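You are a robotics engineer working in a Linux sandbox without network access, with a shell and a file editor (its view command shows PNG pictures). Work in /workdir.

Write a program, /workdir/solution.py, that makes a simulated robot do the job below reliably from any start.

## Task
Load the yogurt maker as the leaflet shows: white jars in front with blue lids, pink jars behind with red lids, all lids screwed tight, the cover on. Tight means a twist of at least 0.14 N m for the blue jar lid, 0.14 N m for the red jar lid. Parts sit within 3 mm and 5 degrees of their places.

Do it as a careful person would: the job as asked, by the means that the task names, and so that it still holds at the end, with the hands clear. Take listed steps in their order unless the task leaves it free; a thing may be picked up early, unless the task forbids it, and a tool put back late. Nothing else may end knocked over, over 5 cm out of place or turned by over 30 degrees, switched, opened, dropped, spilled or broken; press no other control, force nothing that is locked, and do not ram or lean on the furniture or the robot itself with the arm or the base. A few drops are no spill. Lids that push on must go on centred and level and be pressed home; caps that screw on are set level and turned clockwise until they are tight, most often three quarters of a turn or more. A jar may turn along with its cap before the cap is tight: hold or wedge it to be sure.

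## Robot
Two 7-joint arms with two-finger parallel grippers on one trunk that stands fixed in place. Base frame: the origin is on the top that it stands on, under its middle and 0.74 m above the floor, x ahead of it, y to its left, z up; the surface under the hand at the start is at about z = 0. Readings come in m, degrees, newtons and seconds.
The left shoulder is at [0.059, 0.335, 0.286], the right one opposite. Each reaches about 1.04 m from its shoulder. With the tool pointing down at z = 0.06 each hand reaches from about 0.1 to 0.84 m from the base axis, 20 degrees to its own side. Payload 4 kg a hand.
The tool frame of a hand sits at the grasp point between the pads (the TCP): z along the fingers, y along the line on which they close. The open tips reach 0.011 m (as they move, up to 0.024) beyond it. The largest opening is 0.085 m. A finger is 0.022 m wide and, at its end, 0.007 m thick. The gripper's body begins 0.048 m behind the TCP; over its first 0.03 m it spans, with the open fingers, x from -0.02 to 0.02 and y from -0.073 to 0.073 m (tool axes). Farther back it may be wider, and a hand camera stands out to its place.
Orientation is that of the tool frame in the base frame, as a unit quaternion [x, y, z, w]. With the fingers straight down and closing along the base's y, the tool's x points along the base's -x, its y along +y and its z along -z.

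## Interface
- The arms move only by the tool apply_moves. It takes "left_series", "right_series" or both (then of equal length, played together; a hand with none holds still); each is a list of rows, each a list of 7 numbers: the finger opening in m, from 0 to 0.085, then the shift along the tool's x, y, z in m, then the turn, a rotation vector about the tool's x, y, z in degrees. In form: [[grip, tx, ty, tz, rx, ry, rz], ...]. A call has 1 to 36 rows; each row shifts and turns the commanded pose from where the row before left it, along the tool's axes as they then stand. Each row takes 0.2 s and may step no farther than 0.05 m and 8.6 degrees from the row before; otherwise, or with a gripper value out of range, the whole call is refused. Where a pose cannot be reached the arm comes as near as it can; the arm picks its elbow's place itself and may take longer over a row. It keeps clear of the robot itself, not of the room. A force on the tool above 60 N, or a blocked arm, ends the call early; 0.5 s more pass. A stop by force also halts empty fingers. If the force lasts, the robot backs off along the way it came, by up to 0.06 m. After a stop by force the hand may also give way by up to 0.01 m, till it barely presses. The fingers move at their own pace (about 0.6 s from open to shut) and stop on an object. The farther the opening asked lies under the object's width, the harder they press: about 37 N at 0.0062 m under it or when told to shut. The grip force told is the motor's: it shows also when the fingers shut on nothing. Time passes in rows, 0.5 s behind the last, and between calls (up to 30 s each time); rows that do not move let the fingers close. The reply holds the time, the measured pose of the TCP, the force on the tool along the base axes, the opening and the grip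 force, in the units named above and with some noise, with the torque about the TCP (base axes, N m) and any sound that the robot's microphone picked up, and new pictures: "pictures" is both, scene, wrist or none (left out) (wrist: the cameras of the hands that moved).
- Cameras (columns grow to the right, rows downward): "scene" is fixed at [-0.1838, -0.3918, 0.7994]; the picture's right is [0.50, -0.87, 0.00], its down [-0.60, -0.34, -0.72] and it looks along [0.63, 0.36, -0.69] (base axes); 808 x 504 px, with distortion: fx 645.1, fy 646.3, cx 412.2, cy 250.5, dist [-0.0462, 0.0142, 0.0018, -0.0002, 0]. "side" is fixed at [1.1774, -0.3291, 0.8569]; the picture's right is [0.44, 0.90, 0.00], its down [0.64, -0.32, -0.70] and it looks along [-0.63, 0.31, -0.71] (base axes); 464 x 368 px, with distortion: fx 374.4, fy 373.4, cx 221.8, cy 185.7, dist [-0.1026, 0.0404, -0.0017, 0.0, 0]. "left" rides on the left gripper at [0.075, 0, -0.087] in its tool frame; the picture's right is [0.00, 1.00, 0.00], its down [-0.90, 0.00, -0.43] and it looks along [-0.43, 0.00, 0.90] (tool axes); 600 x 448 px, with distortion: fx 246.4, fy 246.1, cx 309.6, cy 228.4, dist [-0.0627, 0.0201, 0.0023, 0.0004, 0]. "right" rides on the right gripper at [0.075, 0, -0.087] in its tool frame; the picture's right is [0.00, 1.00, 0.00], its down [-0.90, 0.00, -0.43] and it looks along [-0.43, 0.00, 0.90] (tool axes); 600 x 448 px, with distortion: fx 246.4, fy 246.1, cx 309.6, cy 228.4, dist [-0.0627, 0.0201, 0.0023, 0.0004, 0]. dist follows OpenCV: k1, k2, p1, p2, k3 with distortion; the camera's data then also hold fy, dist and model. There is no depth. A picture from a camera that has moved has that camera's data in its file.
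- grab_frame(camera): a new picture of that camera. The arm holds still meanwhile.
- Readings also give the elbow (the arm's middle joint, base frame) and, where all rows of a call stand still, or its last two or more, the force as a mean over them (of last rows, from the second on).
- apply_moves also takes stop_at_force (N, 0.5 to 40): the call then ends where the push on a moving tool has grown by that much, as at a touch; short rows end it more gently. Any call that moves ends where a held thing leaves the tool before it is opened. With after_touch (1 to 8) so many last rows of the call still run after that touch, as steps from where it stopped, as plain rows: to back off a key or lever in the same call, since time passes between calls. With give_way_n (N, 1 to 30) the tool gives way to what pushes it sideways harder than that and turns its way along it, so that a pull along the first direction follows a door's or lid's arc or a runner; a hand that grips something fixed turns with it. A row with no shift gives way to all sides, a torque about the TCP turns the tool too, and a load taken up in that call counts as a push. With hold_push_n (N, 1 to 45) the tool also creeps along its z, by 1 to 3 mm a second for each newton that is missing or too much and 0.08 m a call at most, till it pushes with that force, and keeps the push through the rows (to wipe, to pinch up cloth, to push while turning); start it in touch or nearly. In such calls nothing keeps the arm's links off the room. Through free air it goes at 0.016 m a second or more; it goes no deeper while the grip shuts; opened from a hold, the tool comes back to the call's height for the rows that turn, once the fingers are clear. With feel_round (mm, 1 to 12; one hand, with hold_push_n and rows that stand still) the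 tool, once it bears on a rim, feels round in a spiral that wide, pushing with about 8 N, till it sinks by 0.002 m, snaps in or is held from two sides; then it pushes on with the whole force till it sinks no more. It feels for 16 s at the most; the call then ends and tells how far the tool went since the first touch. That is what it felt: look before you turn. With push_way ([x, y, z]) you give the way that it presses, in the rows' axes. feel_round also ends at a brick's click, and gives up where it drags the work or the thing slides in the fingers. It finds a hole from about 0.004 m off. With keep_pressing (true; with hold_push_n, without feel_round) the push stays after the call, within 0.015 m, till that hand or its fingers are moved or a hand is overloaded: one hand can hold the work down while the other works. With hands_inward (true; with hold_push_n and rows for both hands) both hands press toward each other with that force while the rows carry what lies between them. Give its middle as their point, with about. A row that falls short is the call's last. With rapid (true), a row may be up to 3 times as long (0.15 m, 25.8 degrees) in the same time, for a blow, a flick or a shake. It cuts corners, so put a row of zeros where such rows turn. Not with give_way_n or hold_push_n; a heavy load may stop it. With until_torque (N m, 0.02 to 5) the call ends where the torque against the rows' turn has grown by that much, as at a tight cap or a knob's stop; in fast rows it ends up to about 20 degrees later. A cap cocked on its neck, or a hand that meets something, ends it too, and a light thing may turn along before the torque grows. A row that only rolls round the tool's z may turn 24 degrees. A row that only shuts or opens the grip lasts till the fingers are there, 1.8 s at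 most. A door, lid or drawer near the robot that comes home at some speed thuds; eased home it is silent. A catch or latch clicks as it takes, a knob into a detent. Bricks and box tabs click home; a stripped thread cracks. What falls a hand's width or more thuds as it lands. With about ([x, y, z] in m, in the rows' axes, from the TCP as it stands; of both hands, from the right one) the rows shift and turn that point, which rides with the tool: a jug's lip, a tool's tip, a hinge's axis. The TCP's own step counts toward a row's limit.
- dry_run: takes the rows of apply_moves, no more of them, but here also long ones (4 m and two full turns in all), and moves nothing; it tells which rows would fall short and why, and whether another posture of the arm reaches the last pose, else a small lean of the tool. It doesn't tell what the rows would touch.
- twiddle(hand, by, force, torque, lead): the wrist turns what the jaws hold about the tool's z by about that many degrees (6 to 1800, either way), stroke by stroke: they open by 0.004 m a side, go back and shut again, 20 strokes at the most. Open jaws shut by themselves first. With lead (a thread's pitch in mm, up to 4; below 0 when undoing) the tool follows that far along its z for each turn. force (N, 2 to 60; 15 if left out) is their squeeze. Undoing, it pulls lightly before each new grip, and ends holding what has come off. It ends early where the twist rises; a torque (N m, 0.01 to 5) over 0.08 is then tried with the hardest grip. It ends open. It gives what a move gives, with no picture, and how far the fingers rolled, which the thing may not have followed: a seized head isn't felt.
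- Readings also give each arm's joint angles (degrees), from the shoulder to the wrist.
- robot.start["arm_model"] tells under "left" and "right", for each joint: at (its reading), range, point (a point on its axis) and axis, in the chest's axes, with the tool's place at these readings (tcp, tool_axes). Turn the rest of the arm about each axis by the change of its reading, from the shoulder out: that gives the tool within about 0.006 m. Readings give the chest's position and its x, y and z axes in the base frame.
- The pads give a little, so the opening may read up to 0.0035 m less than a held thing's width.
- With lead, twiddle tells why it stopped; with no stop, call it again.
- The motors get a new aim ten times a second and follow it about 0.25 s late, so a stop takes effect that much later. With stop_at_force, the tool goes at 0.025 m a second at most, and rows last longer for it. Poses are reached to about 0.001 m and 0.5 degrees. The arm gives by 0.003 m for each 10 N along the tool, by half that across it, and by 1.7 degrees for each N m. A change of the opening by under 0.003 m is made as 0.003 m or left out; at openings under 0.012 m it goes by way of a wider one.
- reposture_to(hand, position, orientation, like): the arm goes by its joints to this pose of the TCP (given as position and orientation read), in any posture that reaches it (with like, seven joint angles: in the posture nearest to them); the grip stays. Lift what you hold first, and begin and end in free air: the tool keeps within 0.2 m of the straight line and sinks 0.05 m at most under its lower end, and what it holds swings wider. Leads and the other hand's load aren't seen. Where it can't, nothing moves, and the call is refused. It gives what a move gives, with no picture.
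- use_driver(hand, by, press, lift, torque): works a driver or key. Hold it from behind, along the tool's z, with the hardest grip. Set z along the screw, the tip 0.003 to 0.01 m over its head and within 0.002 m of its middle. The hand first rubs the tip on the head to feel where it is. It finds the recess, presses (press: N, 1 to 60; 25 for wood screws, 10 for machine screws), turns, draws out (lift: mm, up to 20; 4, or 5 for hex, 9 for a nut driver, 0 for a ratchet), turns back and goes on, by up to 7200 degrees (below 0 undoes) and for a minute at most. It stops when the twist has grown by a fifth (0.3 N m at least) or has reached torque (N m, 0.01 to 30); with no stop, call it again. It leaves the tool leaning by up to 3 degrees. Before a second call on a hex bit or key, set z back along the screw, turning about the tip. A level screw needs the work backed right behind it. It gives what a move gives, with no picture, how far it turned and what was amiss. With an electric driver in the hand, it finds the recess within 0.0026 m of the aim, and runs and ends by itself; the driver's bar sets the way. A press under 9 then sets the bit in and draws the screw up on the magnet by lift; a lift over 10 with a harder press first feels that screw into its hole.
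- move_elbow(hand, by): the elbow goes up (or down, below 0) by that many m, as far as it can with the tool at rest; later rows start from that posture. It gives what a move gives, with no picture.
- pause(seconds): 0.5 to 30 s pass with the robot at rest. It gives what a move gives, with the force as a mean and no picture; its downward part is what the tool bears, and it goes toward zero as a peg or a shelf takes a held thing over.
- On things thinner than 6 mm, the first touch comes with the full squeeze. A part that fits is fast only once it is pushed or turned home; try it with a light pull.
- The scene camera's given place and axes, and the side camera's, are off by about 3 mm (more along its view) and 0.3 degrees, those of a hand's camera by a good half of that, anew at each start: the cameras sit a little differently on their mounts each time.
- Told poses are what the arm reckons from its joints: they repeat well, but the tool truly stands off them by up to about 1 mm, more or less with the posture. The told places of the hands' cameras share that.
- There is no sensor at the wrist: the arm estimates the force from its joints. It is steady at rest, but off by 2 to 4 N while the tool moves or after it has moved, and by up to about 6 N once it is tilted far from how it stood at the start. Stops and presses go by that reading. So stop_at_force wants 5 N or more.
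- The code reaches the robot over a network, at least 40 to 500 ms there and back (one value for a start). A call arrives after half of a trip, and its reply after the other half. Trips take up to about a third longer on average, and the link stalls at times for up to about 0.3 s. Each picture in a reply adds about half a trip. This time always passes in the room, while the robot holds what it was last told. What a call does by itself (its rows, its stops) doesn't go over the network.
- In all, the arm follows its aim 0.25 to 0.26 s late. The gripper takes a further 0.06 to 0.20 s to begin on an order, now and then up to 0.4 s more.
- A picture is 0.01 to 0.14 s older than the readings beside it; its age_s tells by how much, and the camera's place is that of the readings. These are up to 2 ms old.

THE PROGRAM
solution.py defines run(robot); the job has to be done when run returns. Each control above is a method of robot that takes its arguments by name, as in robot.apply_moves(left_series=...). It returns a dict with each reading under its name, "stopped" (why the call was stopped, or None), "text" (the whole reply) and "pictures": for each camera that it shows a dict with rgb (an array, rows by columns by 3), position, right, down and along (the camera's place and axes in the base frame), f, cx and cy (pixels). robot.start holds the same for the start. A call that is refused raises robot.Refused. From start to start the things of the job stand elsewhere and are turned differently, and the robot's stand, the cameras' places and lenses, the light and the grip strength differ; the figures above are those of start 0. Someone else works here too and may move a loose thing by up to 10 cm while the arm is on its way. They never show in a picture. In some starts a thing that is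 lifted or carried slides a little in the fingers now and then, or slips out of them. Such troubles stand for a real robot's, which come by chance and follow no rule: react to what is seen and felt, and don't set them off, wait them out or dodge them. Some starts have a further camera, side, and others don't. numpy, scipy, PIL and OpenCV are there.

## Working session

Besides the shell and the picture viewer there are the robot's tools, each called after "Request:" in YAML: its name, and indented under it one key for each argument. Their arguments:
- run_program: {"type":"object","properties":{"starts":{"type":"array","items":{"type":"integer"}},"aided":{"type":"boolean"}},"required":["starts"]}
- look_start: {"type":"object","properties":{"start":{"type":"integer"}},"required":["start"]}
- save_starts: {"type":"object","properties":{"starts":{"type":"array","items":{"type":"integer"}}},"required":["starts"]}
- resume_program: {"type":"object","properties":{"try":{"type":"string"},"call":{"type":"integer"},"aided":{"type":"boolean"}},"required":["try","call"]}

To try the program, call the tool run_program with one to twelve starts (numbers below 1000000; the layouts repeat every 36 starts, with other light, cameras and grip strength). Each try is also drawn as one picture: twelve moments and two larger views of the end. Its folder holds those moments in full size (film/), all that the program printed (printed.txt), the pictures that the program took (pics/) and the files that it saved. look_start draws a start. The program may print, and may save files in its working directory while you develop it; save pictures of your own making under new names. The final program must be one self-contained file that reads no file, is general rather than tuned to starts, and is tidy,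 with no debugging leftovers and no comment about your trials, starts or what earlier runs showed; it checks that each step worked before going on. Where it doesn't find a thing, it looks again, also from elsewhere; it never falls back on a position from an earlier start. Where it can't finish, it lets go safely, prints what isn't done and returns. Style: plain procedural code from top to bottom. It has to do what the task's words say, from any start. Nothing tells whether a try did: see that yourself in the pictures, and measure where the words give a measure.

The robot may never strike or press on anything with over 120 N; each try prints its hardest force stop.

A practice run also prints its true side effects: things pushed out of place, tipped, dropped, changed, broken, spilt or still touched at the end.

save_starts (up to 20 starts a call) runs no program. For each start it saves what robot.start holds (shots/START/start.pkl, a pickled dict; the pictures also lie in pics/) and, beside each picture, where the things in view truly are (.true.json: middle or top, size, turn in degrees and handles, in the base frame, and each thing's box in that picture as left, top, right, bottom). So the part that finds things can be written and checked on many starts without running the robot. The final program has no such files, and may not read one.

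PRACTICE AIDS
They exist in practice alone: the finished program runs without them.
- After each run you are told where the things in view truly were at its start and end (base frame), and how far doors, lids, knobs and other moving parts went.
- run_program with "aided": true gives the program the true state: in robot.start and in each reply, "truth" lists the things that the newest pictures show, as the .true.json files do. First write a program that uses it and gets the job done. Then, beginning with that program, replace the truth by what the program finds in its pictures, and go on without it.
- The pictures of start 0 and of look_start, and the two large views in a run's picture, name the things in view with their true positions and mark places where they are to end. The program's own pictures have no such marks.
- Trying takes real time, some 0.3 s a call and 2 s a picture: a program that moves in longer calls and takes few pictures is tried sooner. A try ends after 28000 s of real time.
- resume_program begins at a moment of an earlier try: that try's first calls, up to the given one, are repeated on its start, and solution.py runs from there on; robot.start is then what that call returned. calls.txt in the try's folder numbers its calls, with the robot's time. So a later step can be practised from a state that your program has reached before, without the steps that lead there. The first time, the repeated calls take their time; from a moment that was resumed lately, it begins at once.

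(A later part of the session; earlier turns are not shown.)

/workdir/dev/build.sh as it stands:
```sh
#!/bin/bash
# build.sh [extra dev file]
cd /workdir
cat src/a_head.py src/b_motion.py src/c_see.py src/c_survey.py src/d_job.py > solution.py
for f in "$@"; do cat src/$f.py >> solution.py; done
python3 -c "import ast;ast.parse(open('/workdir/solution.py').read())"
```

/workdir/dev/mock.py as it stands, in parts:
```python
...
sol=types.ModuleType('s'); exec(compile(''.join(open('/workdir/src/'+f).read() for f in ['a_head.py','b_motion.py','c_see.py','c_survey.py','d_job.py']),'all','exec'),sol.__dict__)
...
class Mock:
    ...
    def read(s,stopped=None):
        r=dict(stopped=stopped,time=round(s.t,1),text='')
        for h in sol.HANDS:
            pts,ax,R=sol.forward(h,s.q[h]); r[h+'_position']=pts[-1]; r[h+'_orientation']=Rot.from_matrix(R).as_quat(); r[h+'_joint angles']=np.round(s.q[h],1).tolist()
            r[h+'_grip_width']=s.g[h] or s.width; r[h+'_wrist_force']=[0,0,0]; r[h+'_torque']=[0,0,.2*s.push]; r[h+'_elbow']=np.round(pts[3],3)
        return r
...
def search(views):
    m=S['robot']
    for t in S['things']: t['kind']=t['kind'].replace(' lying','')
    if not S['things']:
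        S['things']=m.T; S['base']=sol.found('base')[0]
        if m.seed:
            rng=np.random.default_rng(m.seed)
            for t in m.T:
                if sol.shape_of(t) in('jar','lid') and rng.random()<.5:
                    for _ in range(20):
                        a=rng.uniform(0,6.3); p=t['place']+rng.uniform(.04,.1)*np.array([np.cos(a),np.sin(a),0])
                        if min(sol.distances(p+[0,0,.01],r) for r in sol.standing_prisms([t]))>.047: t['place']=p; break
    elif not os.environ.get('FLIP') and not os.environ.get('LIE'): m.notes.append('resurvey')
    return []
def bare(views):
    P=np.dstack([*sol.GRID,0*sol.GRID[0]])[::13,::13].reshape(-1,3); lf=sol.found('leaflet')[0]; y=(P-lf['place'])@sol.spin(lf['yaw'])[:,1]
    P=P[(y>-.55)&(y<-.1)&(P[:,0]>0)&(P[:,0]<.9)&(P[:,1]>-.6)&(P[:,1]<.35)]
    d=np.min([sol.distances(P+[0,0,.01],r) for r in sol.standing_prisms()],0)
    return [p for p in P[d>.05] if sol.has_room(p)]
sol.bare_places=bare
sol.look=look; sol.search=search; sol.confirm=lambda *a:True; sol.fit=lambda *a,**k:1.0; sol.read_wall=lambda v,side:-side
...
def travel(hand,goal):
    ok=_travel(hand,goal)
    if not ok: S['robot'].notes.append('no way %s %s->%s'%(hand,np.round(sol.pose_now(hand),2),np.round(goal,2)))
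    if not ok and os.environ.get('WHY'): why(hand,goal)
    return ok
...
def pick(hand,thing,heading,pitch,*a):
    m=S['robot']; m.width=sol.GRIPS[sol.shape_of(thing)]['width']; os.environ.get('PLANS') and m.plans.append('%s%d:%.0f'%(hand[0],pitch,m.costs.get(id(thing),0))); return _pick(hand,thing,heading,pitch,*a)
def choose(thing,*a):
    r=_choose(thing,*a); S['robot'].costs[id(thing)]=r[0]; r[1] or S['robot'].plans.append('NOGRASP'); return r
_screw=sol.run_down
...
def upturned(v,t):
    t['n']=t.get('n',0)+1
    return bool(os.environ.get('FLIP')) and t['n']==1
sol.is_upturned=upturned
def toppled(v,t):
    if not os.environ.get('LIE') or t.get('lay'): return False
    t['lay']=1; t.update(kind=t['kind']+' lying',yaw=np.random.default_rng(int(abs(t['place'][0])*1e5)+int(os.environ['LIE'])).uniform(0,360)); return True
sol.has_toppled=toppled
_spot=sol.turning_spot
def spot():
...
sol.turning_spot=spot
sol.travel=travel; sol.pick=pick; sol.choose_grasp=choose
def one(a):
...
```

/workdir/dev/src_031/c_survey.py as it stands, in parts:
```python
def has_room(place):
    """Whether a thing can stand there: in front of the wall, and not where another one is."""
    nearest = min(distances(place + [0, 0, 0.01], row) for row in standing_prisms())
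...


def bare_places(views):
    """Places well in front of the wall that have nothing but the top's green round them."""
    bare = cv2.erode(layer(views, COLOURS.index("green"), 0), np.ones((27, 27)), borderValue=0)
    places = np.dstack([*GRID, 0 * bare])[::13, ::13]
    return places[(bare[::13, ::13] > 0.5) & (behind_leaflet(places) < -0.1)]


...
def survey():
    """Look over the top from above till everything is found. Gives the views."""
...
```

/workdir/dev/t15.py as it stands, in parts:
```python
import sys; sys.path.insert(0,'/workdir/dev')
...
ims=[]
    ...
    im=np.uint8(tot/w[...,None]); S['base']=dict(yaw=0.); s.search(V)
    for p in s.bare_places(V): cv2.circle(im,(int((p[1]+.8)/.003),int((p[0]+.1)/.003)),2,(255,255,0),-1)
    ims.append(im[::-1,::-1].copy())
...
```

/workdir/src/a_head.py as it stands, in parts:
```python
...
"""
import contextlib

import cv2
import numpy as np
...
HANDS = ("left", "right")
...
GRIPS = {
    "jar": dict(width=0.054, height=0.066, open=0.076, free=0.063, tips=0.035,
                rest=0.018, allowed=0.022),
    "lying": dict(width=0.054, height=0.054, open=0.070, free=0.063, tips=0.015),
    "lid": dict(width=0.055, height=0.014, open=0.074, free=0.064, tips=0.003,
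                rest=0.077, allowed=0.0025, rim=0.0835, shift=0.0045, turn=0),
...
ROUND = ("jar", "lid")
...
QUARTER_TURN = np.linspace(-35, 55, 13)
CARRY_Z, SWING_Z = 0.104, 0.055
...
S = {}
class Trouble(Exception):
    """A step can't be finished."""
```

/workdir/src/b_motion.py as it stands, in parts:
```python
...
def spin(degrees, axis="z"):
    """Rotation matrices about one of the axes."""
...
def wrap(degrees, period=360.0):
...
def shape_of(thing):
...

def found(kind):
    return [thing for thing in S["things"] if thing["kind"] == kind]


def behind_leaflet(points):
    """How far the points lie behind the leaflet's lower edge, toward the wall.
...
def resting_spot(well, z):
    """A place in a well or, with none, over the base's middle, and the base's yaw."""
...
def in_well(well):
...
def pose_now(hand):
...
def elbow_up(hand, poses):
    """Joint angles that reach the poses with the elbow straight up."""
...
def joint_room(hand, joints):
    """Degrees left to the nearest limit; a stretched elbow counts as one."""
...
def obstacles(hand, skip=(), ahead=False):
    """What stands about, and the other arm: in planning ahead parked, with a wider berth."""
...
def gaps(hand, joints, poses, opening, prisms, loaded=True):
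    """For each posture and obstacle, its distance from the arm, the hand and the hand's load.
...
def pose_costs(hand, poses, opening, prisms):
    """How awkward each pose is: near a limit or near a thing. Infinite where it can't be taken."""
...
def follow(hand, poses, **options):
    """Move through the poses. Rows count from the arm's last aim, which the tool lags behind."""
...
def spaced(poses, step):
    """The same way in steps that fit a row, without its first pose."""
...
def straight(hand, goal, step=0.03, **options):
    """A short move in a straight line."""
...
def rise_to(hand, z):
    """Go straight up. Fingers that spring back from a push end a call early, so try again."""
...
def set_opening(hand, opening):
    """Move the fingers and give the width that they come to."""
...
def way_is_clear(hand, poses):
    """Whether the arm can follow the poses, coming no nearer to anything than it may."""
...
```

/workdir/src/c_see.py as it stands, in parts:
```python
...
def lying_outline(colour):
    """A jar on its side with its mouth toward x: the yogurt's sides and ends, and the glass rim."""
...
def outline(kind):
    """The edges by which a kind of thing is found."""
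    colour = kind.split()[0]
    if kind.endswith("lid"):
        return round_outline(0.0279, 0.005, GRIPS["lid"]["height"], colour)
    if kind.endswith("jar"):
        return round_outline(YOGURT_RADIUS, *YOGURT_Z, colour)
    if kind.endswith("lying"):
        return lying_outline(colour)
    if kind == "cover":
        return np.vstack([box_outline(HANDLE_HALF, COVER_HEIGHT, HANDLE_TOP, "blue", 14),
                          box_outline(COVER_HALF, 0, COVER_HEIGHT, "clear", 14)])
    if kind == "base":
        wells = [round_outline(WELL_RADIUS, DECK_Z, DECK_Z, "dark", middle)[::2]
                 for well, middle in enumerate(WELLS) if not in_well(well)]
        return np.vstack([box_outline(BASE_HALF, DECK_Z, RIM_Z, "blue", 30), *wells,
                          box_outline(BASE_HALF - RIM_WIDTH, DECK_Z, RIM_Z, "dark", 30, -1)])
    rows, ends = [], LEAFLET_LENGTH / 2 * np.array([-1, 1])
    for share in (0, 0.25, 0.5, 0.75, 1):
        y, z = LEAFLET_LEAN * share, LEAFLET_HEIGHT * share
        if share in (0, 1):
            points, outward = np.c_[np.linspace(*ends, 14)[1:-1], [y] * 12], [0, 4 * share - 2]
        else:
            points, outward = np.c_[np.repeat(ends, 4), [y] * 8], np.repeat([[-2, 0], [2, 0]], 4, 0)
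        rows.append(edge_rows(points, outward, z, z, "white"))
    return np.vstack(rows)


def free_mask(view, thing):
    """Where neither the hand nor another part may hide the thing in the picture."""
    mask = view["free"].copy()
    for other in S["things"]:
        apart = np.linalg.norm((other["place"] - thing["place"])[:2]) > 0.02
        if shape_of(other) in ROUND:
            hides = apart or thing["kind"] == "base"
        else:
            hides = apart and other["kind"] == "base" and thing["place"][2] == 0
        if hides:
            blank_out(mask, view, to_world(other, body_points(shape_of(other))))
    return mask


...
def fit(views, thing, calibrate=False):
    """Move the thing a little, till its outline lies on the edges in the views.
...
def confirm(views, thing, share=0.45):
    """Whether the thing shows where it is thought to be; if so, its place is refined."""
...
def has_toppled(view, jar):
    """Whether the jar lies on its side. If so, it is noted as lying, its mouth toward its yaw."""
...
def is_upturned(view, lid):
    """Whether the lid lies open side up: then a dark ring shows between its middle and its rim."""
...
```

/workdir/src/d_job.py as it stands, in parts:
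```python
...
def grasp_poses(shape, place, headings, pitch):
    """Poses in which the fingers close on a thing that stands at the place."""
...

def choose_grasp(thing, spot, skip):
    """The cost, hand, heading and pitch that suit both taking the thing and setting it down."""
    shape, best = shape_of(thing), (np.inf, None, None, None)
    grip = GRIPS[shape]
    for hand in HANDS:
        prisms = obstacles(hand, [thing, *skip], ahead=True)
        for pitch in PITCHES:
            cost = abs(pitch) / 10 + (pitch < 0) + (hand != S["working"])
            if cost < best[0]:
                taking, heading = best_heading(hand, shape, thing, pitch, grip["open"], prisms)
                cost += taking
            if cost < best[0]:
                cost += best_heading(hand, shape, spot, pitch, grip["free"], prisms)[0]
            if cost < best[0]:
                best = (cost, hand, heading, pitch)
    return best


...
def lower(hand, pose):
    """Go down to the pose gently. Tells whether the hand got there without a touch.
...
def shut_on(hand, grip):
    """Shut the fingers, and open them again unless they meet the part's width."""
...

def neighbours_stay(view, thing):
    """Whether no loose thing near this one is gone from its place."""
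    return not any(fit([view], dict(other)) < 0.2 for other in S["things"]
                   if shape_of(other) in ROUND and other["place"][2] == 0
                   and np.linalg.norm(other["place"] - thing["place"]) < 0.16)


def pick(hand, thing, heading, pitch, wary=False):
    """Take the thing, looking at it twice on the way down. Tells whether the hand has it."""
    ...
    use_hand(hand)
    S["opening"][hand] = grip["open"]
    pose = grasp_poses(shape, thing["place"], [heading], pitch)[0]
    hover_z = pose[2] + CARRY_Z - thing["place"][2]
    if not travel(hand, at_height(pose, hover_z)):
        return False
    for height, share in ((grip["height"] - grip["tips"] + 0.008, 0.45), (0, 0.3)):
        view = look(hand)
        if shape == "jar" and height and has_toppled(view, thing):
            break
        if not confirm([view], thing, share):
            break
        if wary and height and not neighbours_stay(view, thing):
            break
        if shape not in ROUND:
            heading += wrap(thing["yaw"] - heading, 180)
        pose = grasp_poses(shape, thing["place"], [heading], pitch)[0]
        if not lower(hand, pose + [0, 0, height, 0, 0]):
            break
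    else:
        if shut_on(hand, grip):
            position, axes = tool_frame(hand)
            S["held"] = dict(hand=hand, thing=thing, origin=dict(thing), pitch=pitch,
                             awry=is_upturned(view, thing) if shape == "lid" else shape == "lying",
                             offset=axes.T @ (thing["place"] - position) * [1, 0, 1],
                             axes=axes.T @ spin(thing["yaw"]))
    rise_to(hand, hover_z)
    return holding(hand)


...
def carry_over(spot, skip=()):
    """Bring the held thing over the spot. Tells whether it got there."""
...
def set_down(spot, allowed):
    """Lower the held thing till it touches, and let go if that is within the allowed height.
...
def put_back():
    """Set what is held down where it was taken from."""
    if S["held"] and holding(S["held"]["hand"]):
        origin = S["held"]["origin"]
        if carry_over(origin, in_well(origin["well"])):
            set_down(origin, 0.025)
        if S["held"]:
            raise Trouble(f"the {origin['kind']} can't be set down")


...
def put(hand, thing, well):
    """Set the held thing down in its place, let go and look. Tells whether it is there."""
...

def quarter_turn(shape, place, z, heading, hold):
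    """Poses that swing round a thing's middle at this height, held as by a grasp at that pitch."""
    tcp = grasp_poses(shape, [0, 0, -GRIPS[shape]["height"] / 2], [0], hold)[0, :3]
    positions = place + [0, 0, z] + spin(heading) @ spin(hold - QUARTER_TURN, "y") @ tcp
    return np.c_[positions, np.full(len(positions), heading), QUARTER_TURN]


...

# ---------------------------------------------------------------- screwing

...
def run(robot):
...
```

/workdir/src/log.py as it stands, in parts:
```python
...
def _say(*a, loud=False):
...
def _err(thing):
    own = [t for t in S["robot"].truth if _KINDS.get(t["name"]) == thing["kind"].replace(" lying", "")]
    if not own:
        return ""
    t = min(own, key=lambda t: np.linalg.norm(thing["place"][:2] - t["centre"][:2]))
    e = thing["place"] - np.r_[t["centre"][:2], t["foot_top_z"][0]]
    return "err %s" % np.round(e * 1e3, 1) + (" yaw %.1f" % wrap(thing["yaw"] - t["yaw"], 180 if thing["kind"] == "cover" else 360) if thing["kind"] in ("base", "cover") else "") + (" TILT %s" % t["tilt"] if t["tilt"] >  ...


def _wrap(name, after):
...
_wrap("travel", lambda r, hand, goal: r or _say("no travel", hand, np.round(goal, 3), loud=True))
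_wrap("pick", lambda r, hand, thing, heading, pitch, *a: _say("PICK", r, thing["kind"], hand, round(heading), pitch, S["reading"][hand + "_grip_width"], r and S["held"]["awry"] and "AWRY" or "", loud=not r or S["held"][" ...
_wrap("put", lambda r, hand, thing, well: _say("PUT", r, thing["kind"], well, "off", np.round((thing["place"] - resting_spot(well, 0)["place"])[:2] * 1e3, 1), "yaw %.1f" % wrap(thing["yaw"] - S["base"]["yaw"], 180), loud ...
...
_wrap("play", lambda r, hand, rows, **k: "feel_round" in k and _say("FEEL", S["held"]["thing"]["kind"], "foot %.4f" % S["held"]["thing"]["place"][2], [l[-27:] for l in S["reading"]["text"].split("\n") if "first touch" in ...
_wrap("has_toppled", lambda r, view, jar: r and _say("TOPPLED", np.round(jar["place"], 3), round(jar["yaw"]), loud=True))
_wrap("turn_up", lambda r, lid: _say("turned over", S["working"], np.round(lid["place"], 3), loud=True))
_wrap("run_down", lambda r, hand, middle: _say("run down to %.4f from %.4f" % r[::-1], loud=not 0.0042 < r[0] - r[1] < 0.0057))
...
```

View /workdir/dev/a.png

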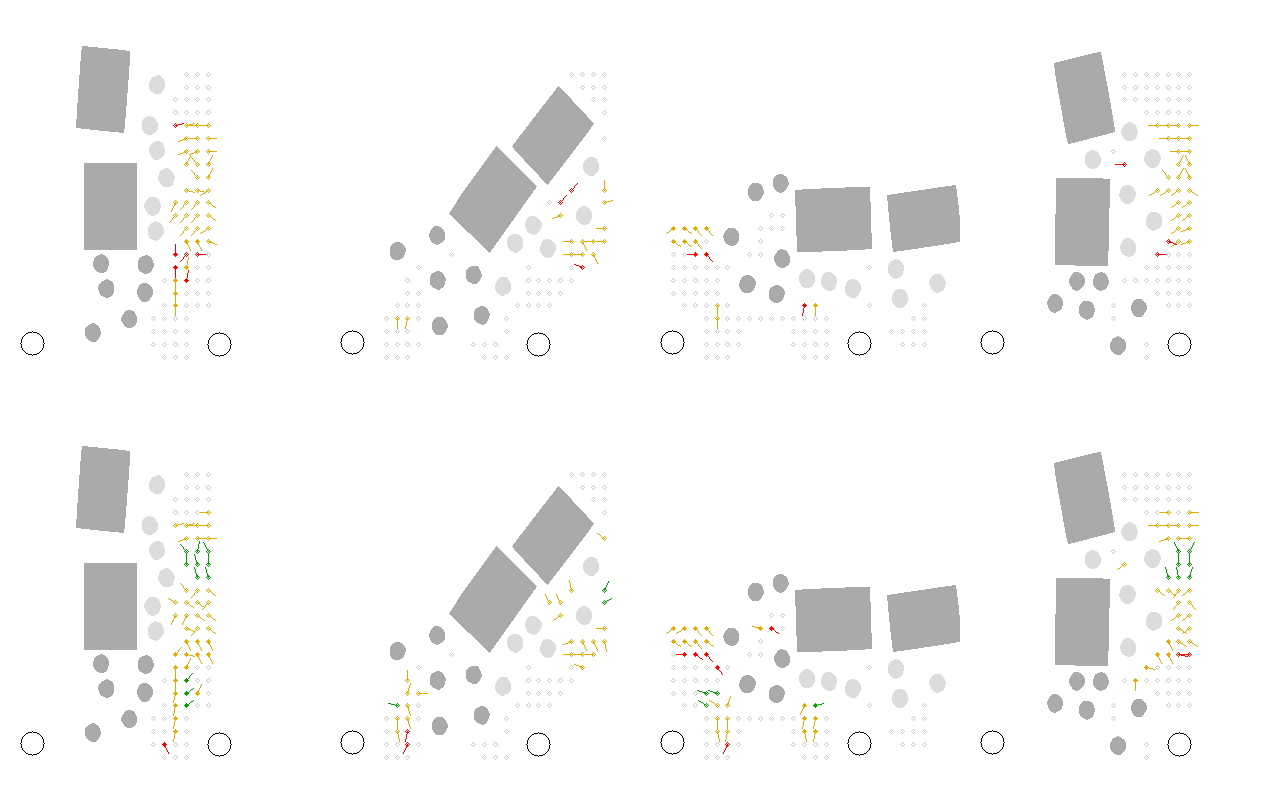

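```bash
cd /workdir; python3 - <<'E'
p='src/d_job.py'; t=open(p).read()
a=t.index('def quarter_turn('); b=t.index('# ---------------------------------------------------------------- screwing')
t=t[:a]+'''# ---------------------------------------------------------------- setting things right

def move(thing, spots):
    """Take the thing to the first spot that a hand can serve. Gives the spot, if it got there."""
    for spot in spots[:40]:
        _, hand, heading, pitch = choose_grasp(thing, spot)
        if hand:
            there = pick(hand, thing, heading, pitch) and carry_over(spot) and set_down(spot, 0.025)
            return spot if there else None
    return None


def make_room(thing):
    """Move aside the loose neighbour that keeps the fingers from the thing, else the nearest."""
    near = sorted(neighbours(thing), key=lambda other: apart(other, thing))
    if near:
        other = next((other for other in near if choose_grasp(thing, thing, [other])[1]), near[0])
        spots = [spot for spot in S["bare"] if apart(spot, thing) > 0.16]
        move(other, sorted(spots, key=lambda spot: apart(spot, other)))


def quarter_turn(shape, place, z, heading, hold):
    """Poses that swing round a thing's middle at this height, held as by a grasp at that pitch."""
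    tcp = grasp_poses(shape, [0, 0, -GRIPS[shape]["height"] / 2], [0], hold)[0, :3]
    positions = place + [0, 0, z] + spin(heading) @ spin(hold - QUARTER_TURN, "y") @ tcp
    return np.c_[positions, np.full(len(positions), heading), QUARTER_TURN]


def turning_spots(thing):
    """Bare spots for a quarter turn, the best first, each with its hand and, as yaw, a heading."""
    shape, spots = shape_of(thing), []
    for hand in HANDS:
        prisms = obstacles(hand, [thing], ahead=True)
        for spot, heading in itertools.product(S["bare"], range(0, 360, 15)):
            low, high = (quarter_turn(shape, spot["place"], z, heading, 0)[::2]
                         for z in (GRIPS[shape]["height"] / 2, CARRY_Z))
            poses = np.vstack([low, high[::-1]])
            joints = elbow_up(hand, poses)
            jerk = np.abs(np.diff(joints, axis=0)).max() / 20
            if jerk < 2 and joint_room(hand, joints).min() > 4:
                cost = pose_costs(hand, poses, GRIPS[shape]["open"], prisms).max() + jerk ** 2
                spots.append(dict(spot, yaw=heading, hand=hand, cost=cost + 5 * apart(spot, thing)))
    return sorted((spot for spot in spots if spot["cost"] < np.inf), key=lambda spot: spot["cost"])


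def tip(hand, shape, swing, rest):
    """Swing what the fingers hold through the poses, lower its middle to rest, and let go."""
    if straight(hand, swing[0]) and follow(hand, swing[1:]):
        lower(hand, swing[-1] - [0, 0, SWING_Z - rest + 0.004, 0, 0])
    set_opening(hand, GRIPS[shape]["free"])


def turn_up(thing):
    """Take the thing to a free spot and turn it the right way up there.

    A lying jar needs one quarter turn. An upturned lid needs two, with a new hold on its edge.
    """
    spot = move(thing, turning_spots(thing))
    if spot is None:
        return
    shape, hand = shape_of(thing), spot["hand"]
    grip = GRIPS[shape]
    way = -1 if shape == "lying" and abs(wrap(thing["yaw"] - spot["yaw"])) > 90 else 1
    first, last = QUARTER_TURN[::way][[0, -1]]
    if not pick(hand, thing, spot["yaw"], first):
        return
    place, heading = S["held"]["origin"]["place"], pose_now(hand)[3]
    S["held"] = None
    upright = (GRIPS["jar"]["height"] if shape == "lying" else grip["width"]) / 2
    tip(hand, shape, quarter_turn(shape, place, SWING_Z, heading, first)[::way], upright)
    back = quarter_turn(shape, place, upright, heading, last)[::-1]
    if shape == "lid" and follow(hand, back) and shut_on(hand, grip):
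        tip(hand, shape, quarter_turn(shape, place, SWING_Z, heading, last), grip["height"] / 2)
    rise_to(hand, CARRY_Z + 0.02)
    travel(hand, np.r_[place[:2], CARRY_Z + 0.04, heading, 0])


def bring(kind, well, askew=None):
    """Take a loose thing of this kind, or one that lies askew there, to its place."""
    grip = GRIPS[kind.split()[-1]]
    for attempt in range(10):
        spot = resting_spot(well, grip["rest"])
        loose = [thing for thing in found(kind) if thing["well"] is None]
        if askew and askew["well"] is not None:
            loose = [askew]
        grasps = [choose_grasp(thing, spot, in_well(well)) for thing in loose]
        chosen = int(np.argmin([grasp[0] for grasp in grasps]))
        thing, (_, hand, heading, pitch) = loose[chosen], grasps[chosen]
        if hand and pick(hand, thing, heading, pitch, attempt == 0):
            if put(hand, thing, well):
                thing.update(resting_spot(well, grip["rest"]), well=well)
                return thing
        elif not choose_grasp(thing, thing)[1]:
            make_room(thing)
        elif "awry" in thing:
            turn_up(thing)
        put_back()
        survey()
    raise Trouble(f"no {kind} could be brought to its place")


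'''+t[b:]
t=t.replace('def choose_grasp(thing, spot, skip):','def choose_grasp(thing, spot, skip=()):')
t=t.replace('''def neighbours_stay(view, thing):
    """Whether no loose thing near this one is gone from its place."""
    return not any(fit([view], dict(other)) < 0.2 for other in S["things"]
                   if shape_of(other) in ROUND and other["place"][2] == 0
                   and np.linalg.norm(other["place"] - thing["place"]) < 0.16)
''','''def neighbours(thing):
    """The loose jars and lids near the thing."""
    return [other for other in S["things"] if other is not thing and shape_of(other) in ROUND
            and other["well"] is None and apart(other, thing) < 0.16]


def neighbours_stay(view, thing):
    """Whether no loose thing near this one is gone from its place."""
    return not any(fit([view], dict(other)) < 0.2 for other in neighbours(thing))
''')
t=t.replace('''        if shape == "jar" and height and has_toppled(view, thing):
            break
        if not confirm([view], thing, share):
            break
        if wary and height and not neighbours_stay(view, thing):
            break
''','''        if height and shape == "jar" and has_toppled(view, thing):
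            thing["awry"] = True
            break
        if not confirm([view], thing, share):
            break
        if height and wary and not neighbours_stay(view, thing):
            break
        if not height and shape == "lid" and "awry" not in thing and is_upturned(view, thing):
            thing["awry"] = True
            break
''')
t=t.replace('''                             awry=is_upturned(view, thing) if shape == "lid" else shape == "lying",
''','')
t=t.replace('''axes=axes.T @ spin(thing["yaw"]))
''','''axes=axes.T @ spin(thing["yaw"]))
            thing["well"] = None
''')
t=t.replace('''        origin = S["held"]["origin"]
        if carry_over(origin, in_well(origin["well"])):
            set_down(origin, 0.025)
''','''        thing, origin = S["held"]["thing"], S["held"]["origin"]
        if carry_over(origin, in_well(origin["well"])) and set_down(origin, 0.025):
            thing["well"] = origin["well"]
''')
open(p,'w').write(t)
p='src/b_motion.py'; t=open(p).read()
t=t.replace('''def found(kind):''','''def apart(thing, other):
    return np.linalg.norm((thing["place"] - other["place"])[:2])


def found(kind):''')
open(p,'w').write(t)
p='src/c_see.py'; t=open(p).read()
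t=t.replace('''        apart = np.linalg.norm((other["place"] - thing["place"])[:2]) > 0.02
        if shape_of(other) in ROUND:
            hides = apart or thing["kind"] == "base"
        else:
            hides = apart and other''','''        beside = apart(other, thing) > 0.02
        if shape_of(other) in ROUND:
            hides = beside or thing["kind"] == "base"
        else:
            hides = beside and other''')
open(p,'w').write(t)
p='src/c_survey.py'; t=open(p).read()
t=t.replace('''def bare_places(views):
    """Places well''','''def bare_spots(views):
    """Spots well''').replace('''    return places[(bare[::13, ::13] > 0.5) & (behind_leaflet(places) < -0.1)]
''','''    places = places[(bare[::13, ::13] > 0.5) & (behind_leaflet(places) < -0.1)]
    return [dict(place=place, yaw=0.0) for place in places]
''').replace('bare_places(','bare_spots(')
open(p,'w').write(t)
p='src/a_head.py'; t=open(p).read()
t=t.replace('import contextlib\n','import contextlib\nimport itertools\n')
open(p,'w').write(t)
p='src/log.py'; t=open(p).read()
t=t.replace('r and S["held"]["awry"] and "AWRY" or "", loud=not r or S["held"]["awry"]','"AWRY" * ("awry" in thing), loud=not r')
t=t.replace('_wrap("turn_up"','_wrap("make_room", lambda r, thing: _say("made room for", thing["kind"], loud=True))\n_wrap("turn_up"')
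t=t.replace('''_wrap("has_toppled", lambda r, view, jar: r and _say("TOPPLED", np.round(jar["place"], 3), round(jar["yaw"]), loud=True))''','''_wrap("has_toppled", lambda r, view, jar: r and _say("TOPPLED", np.round(jar["place"], 3), round(jar["yaw"])))''')
open(p,'w').write(t)
p='dev/mock.py'; t=open(p).read()
a=t.index('_spot=sol.turning_spot'); b=t.index('sol.travel=travel;')
t=t[:a]+'''_move=sol.move; _turn=sol.turn_up; _room=sol.make_room
def move(thing,spots):
    p=thing['place']; r=_move(thing,spots); S['robot'].plans.append('<%s %d>'%(r and '%.2f%s%d'%(np.linalg.norm(r['place']-p),r.get('hand','R')[0],r['yaw']),len(spots))); return r
def turn(thing):
    p=thing['place']; _turn(thing)
    if np.linalg.norm(thing['place']-p)>.01: thing['lay']=None; thing['place']=thing['place']*[1,1,0]
sol.move=move; sol.turn_up=turn
'''+t[b:]
t=t.replace("r[1] or S['robot'].plans.append('NOGRASP'); ","")
t=t.replace("t['kind']=t['kind'].replace(' lying','')","t['kind']=t['kind'].replace(' lying',''); t.pop('awry',0)")
t=t.replace('''    if not os.environ.get('LIE') or t.get('lay'): return False
    t['lay']=1; t.update(kind=t['kind']+' lying',yaw=np.random.default_rng(int(abs(t['place'][0])*1e5)+int(os.environ['LIE'])).uniform(0,360)); return True''','''    if not os.environ.get('LIE') or t.get('lay',1) is None or t is not S.get('want'): return False
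    t.setdefault('lay',np.random.default_rng(int(abs(t['place'][0])*1e5)+int(os.environ['LIE'])).uniform(0,360)); t.update(kind=t['kind']+' lying',yaw=t['lay']); return True''')
t=t.replace("    m=S['robot']; m.width=","    S['want']=thing if a else None\n    m=S['robot']; m.width=")
t=t.replace('''    t['n']=t.get('n',0)+1
    return bool(os.environ.get('FLIP')) and t['n']==1''','''    return bool(os.environ.get('FLIP')) and t.get('lay',1) is not None''')
t=t.replace("return [p for p in P[d>.05] if sol.has_room(p)]\nsol.bare_places=bare","return [dict(place=p,yaw=0.) for p in P[d>.05] if sol.has_room(p)]\nsol.bare_spots=bare")
open(p,'w').write(t)
E
LIE=1 timeout 570 python3 dev/mock.py 2 0 15 17 18 23 25 30 31 32 2>&1 | cut -c1-330
```

```text
2 cpu 32 sim 1642 rep 55 el 19 ey 0.340 <0.29r180 30> <0.58r75 28> <0.21r180 17> <0.11r165 48> <0.15l180 83> <0.15r180 120>  
0 cpu 13 sim 591 rep 58 el 6 ey 0.337 <0.43l210 174> <0.12l180 171> <0.09R0 81> <0.08R0 88>  Stopped: no pink jar could be brought to its place. Not done: pink jar, red lid, red lid, red lid, white jar, white jar, white jar, blue lid, blue lid, blue lid, cover.
15 cpu 32 sim 1565 rep 39 el 7 ey 0.338 <0.25l210 194> <0.42r105 193> <0.32l210 157> <0.09l195 218> <0.18l210 231> <0.32l180 260>  
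17 cpu 38 sim 1627 rep 49 el 11 ey 0.337 <0.39l180 5> <0.23r180 3> <0.08r150 11> <0.11r315 30> <0.13r180 15> <0.19l180 38>  
18 cpu 30 sim 1699 rep 58 el 10 ey 0.337 <0.17R0 80> <0.59r105 132> <0.16R0 70> <0.45r90 132> <0.60r90 89> <0.61r90 108> <0.58r105 92> <0.08l180 144>  
23 cpu 31 sim 1200 rep 76 el 10 ey 0.337 <0.58r75 41> <0.10l165 14> <0.14r165 43> <0.12r165 52>  Stopped: no white jar could be brought to its place. Not done: white jar, white jar, blue lid, blue lid, blue lid, cover.
25 cpu 30 sim 1606 rep 52 el 11 ey 0.336 <0.92r60 62> <0.68r75 59> <0.09r165 32> <0.74r60 64> <0.21r165 76> <0.88r60 73>  
30 cpu 15 sim 401 rep 48 el 1 ey 0.336 <0.09r165 7> <0.08R0 89>  Stopped: no pink jar could be brought to its place. Not done: pink jar, pink jar, pink jar, red lid, red lid, red lid, white jar, white jar, white jar, blue lid, blue lid, blue lid, cover.
31 cpu 28 sim 1258 rep 84 el 19 ey 0.347 <0.17r180 81> <0.79r75 80> <0.23r180 60> <0.67r75 81>  Stopped: no white jar could be brought to its place. Not done: white jar, white jar, blue lid, blue lid, blue lid, cover.
32 cpu 32 sim 338 rep 37 el 13 ey 0.336 <None 0> <None 0> <None 0> <None 0> <None 0> <None 0> <None 0> <None 0> <None 0> <None 0>  Stopped: no pink jar could be brought to its place. Not done: pink jar, pink jar, pink jar, red lid, red lid, red lid, white jar, white jar, white jar, blue lid, blue lid, blue lid, cover.
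```

```bash
cd /workdir; sed -i "s/for p in s.bare_places(V): /for p in [b['place'] for b in s.bare_spots(V)]: /" dev/t15.py; ls runs | grep -E "start(32|17|23|0)$" | tr '\n' ' '; python3 dev/t15.py 024_start32 031_start34 031_start31 031_start18; cat > dev/t24.py <<'E'
import sys; sys.path.insert(0,'/workdir/dev')
from mock import *
s=sol
for n in map(int,sys.argv[1:]):
    m=Mock(n,0); m.plans=[]; m.costs={}
    with contextlib.redirect_stdout(io.StringIO()): s.run(m)
    for t in S['things']:
        if t.get('lay') is not None and t['well'] is None:
            print(n,t['kind'],np.round(t['place'],3),round(t['lay']),'base',np.round(S['base']['place'],2))
            for h in s.HANDS:
                pr=s.obstacles(h,[t],ahead=True); o=[]
                for pitch in s.PITCHES:
                    for hd in (0,180):
                        P=s.grasp_poses('lying',t['place'],[t['lay']+hd],pitch); q=s.elbow_up(h,P); room=s.joint_room(h,q)[0]; g=s.gaps(h,q,P,.07,pr,False)[0]
                        o.append('%d/%d:'%(pitch,hd)+('J' if room<=4 else '%.0f@%s'%(g.min()*1e3,np.round(pr[g.argmin()][:2],2))))
                print(' ',h,' '.join(x for x in o if x[-1]!='J'))
E
LIE=1 python3 dev/t24.py 0 23 30 31 | cut -c1-420
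```

```text
005_start0 006_start0 007_start0 008_start0 009_start0 010_start0 011_start0 012_start0 014_start0 016_start0 020_start17 020_start23 020_start32 024_start32 0 pink jar [0.301 0.089 0.   ] 104 base [0.48 0.05 0.  ]
  left 0/0:0@[0.48 0.05] 0/180:0@[0.48 0.05] 15/0:0@[0.48 0.05] 15/180:0@[0.48 0.05] 30/0:0@[0.48 0.05] 45/0:0@[0.48 0.05] 55/0:0@[0.48 0.05] -15/0:0@[0.48 0.05] -15/180:0@[0.48 0.05] -30/180:0@[0.48 0.05]
  right 0/0:0@[0.48 0.05] 0/180:0@[0.48 0.05] 15/0:0@[0.48 0.05] 15/180:0@[0.48 0.05] 30/0:0@[0.48 0.05] 30/180:0@[0.48 0.05] 45/0:0@[0.48 0.05] 45/180:0@[0.48 0.05] 55/0:0@[0.48 0.05] -15/0:0@[0.48 0.05] -15/180:0@[0.48 0.05] -30/0:0@[0.48 0.05] -30/180:0@[0.48 0.05]
23 white jar [ 0.28 -0.08  0.  ] 53 base [ 0.47 -0.16  0.  ]
  left 0/0:3@[ 0.38 -0.08] 0/180:3@[ 0.38 -0.08] 15/0:0@[ 0.38 -0.08] 15/180:0@[ 0.38 -0.08] 30/0:0@[ 0.47 -0.16] 30/180:0@[ 0.47 -0.16] 45/0:-37@[ 0.02 -0.31] 45/180:0@[ 0.47 -0.16] 55/0:-62@[ 0.02 -0.31] 55/180:0@[ 0.47 -0.16] -15/0:0@[ 0.38 -0.08] -15/180:0@[ 0.38 -0.08] -30/0:0@[ 0.47 -0.16] -30/180:0@[ 0.47 -0.16]
  right 0/0:3@[ 0.38 -0.08] -15/0:0@[ 0.38 -0.08] -30/0:0@[ 0.47 -0.16]
30 pink jar [ 0.443 -0.091  0.   ] 358 base [ 0.4  -0.27  0.  ]
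  left 0/0:0@[ 0.4  -0.27] 0/180:0@[ 0.4  -0.27] 15/0:0@[ 0.4  -0.27] 15/180:0@[ 0.4  -0.27] 30/0:0@[ 0.4  -0.27] 30/180:0@[ 0.4  -0.27] 45/0:0@[ 0.4  -0.27] 55/0:0@[ 0.4  -0.27] -15/0:0@[ 0.4  -0.27] -15/180:0@[ 0.4  -0.27] -30/0:-10@[ 0.67 -0.15] -30/180:0@[ 0.4  -0.27]
  right 0/0:0@[ 0.4  -0.27] 0/180:0@[ 0.4  -0.27] 15/0:0@[ 0.4  -0.27] 15/180:0@[ 0.4  -0.27] 30/0:0@[ 0.4  -0.27] 30/180:0@[ 0.4  -0.27] 45/0:0@[ 0.4  -0.27] 45/180:-46@[ 0.67 -0.15] 55/0:0@[ 0.4  -0.27] 55/180:-67@[ 0.67 -0.15] -15/0:0@[ 0.4  -0.27] -15/180:0@[ 0.4  -0.27] -30/0:-10@[ 0.67 -0.15] -30/180:0@[ 0.4  -0.27]
31 white jar [0.034 0.113 0.   ] 351 base [ 0.41 -0.08  0.  ]
  left -30/0:-10@[0. 0.] -30/180:-10@[0. 0.]
  right 0/0:-10@[0. 0.] 0/180:-10@[0. 0.] 15/0:-10@[0. 0.] 15/180:-10@[0. 0.] 30/0:-54@[-0.1  0. ] 30/180:-10@[0. 0.] 45/0:-75@[-0.1  0. ] 45/180:-10@[0. 0.] 55/0:-63@[-0.1  0. ] 55/180:-7@[0. 0.] -15/0:-10@[0. 0.] -15/180:-10@[0. 0.] -30/0:-10@[0. 0.] -30/180:-54@[-0.1  0. ]
```

View /workdir/dev/a.png

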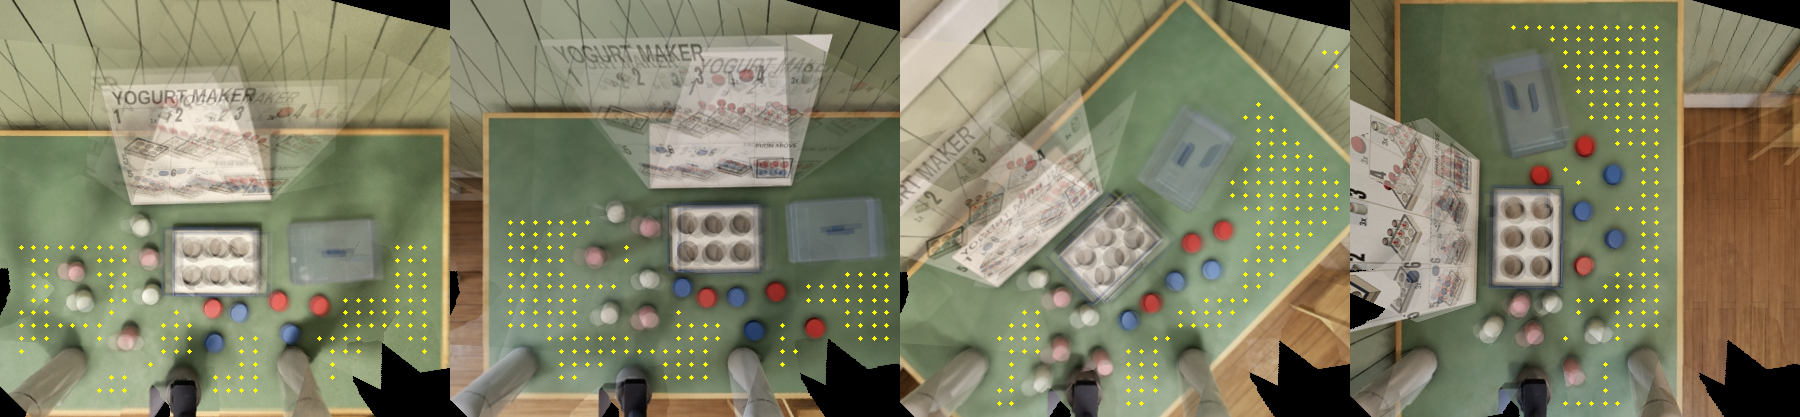

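```bash
cd /workdir; python3 - <<'E'
p='src/d_job.py'; t=open(p).read()
a=t.index('def make_room('); b=t.index('def quarter_turn(')
t=t[:a]+t[b:]
t=t.replace('''def bring(kind''','''def make_room(thing):
    """Free a thing that the fingers can't get at.

    A lying jar is taken out by its ends. Failing that, a loose neighbour is moved aside.
    """
    if shape_of(thing) == "lying":
        endwise = dict(thing, kind=thing["kind"] + " endwise", yaw=thing["yaw"] - 90)
        if choose_grasp(endwise, endwise, [thing])[1]:
            spots = [dict(spot, yaw=spot["yaw"] - 90) for spot in turning_spots(thing)]
            thing.update(endwise)
            move(thing, spots)
            return
    near = sorted(neighbours(thing), key=lambda other: apart(other, thing))
    if near:
        other = next((other for other in near if choose_grasp(thing, thing, [other])[1]), near[0])
        spots = [spot for spot in S["bare"] if apart(spot, thing) > 0.16]
        move(other, sorted(spots, key=lambda spot: apart(spot, other)))


def bring(kind''')
open(p,'w').write(t)
p='src/c_see.py'; t=open(p).read()
t=t.replace('''        return lying_outline(colour)
''','''        return lying_outline(colour)
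    if kind.endswith("endwise"):
        return lying_outline(colour)[:, [1, 0, 3, 2, 4, 5, 6]]
''')
open(p,'w').write(t)
p='src/a_head.py'; t=open(p).read()
t=t.replace('''    "lid": dict(width=0.055''','''    "endwise": dict(width=0.066, height=0.054, open=0.080, free=0.075, tips=0.016),
    "lid": dict(width=0.055''')
open(p,'w').write(t)
p='dev/mock.py'; t=open(p).read()
t=t.replace("&(P[:,0]<.9)&(P[:,1]>-.6)&(P[:,1]<.35)]","&(P[:,0]<.9)&(P[:,1]>-.75)&(P[:,1]<.5)]")
t=t.replace("    for t in S['things']: t['kind']=t['kind'].replace(' lying','')","    for t in S['things']:\n        if 'endwise' in t['kind']: t['lay']=t['yaw']+90; m.plans.append('END')\n        t['kind']=' '.join(t['kind'].split()[:2])")
open(p,'w').write(t)
p='src/log.py'; t=open(p).read()
t=t.replace('thing["kind"].replace(" lying", "")','" ".join(thing["kind"].split()[:2])')
open(p,'w').write(t)
E
LIE=1 timeout 570 python3 dev/mock.py 0 23 30 31 32 18 2>&1 | cut -c1-330;  LIE=2 timeout 570 python3 dev/mock.py 7 14 17 25 29 34 2>&1 | cut -c1-330
```

```text
0 cpu 41 sim 1652 rep 49 el 8 ey 0.337 <0.43l210 174> <0.12l180 171> <0.31l120 172> END <0.08l225 171> <0.16l210 147> <0.17l90 208> END <0.20l210 206> <0.25l180 210>  
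23 cpu 45 sim 1686 rep 63 el 14 ey 0.338 <0.58r75 144> <0.10l165 92> <0.14r165 146> <0.12r165 155> <0.12l105 182> END <0.28r165 195> <0.12r165 201>  
30 cpu 52 sim 1688 rep 61 el 10 ey 0.339 <0.09r165 31> <0.32l90 27> END <0.55r30 26> <0.31r180 31> <0.11r165 54> <0.14r150 93> <0.18l60 96>  
31 cpu 49 sim 1685 rep 57 el 15 ey 0.347 <0.17r180 276> <0.79r75 275> <0.23r180 236> <0.67r75 276> <0.10r75 258> END <0.84r75 294> <0.10r165 264>  
32 cpu 41 sim 1627 rep 48 el 16 ey 0.748 <0.89r60 100> <0.26r180 68> <0.18l285 101> <0.13r180 108> <0.18r165 109> <0.14r180 114>  
18 cpu 33 sim 1631 rep 45 el 13 ey 0.336 <0.60r0 132> END <0.08r90 108> <0.59r105 101> <0.55r90 71> <0.08l180 127> <0.14l180 143> <0.29l180 145>  
7 cpu 34 sim 1556 rep 42 el 7 ey 0.344 <0.46l210 205> <0.19l210 202> <0.30l210 207> <0.11l210 223> <0.28l210 287> <0.43l30 308>  
14 cpu 53 sim 1722 rep 59 el 17 ey 0.336 <0.08r0 260> <0.69r-30 259> END <0.08r240 227> <0.67r60 242> <0.12r165 206> <0.08l165 316> <0.11r90 340> END <0.08r165 335>  
17 cpu 42 sim 1640 rep 47 el 11 ey 0.337 <0.39l180 20> <0.23r180 18> <0.08r150 26> <0.11r315 45> <0.13r180 31> <0.19l180 54>  
25 cpu 40 sim 1663 rep 57 el 12 ey 0.338 <0.91r-30 193> END <0.08r240 156> <0.75r60 159> <0.09r165 189> <0.72r60 195> <0.21r165 173> <0.88r60 204>  
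29 cpu 39 sim 1634 rep 50 el 20 ey 0.339 <0.72r30 18> <0.10r315 3> <0.23r180 13> <0.08r300 57> <0.08r165 63> <0.11r165 78>  
34 cpu 42 sim 1628 rep 54 el 13 ey 0.337 <0.32l180 37> <0.22r180 36> <0.35l180 49> <0.08r165 81> <0.10r315 109> <0.19l180 78>  
```

```bash
cd /workdir; cat > src/force2.py <<'E'


# ---- development: drop each part once, so that the recoveries get practice
STEPS = tuple(step for step in STEPS if step[0].endswith("jar"))
_dropped = set()
_put = put
_loud = _say


def _say(*a, loud=False):
    _loud(*a, loud=loud and a[0] in ("STOP", "TEXT"))


def put(hand, thing, well):
    key = (id(S["robot"]), thing["kind"], well)
    if key in _dropped:
        return _put(hand, thing, well)
    _dropped.add(key)
    rng = np.random.default_rng(int(abs(thing["place"][0]) * 1e6))
    start = pose_now(hand)
    straight(hand, start - [0, 0, 0.025, 0, 0])
    for _ in range(10):
        turn = np.r_[0, 0, 0, rng.uniform(-90, 90), rng.choice([-35, 35]) - start[4]]
        if way_is_clear(hand, spaced(np.array([pose_now(hand), pose_now(hand) + turn]), 0.03)):
            straight(hand, pose_now(hand) + turn)
            break
    S["held"] = None
    set_opening(hand, 0.07)
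    rise_to(hand, 0.2)
    _say("DROP", thing["kind"])
    return False
E
dev/build.sh log force2
```

```text
(no output)
```

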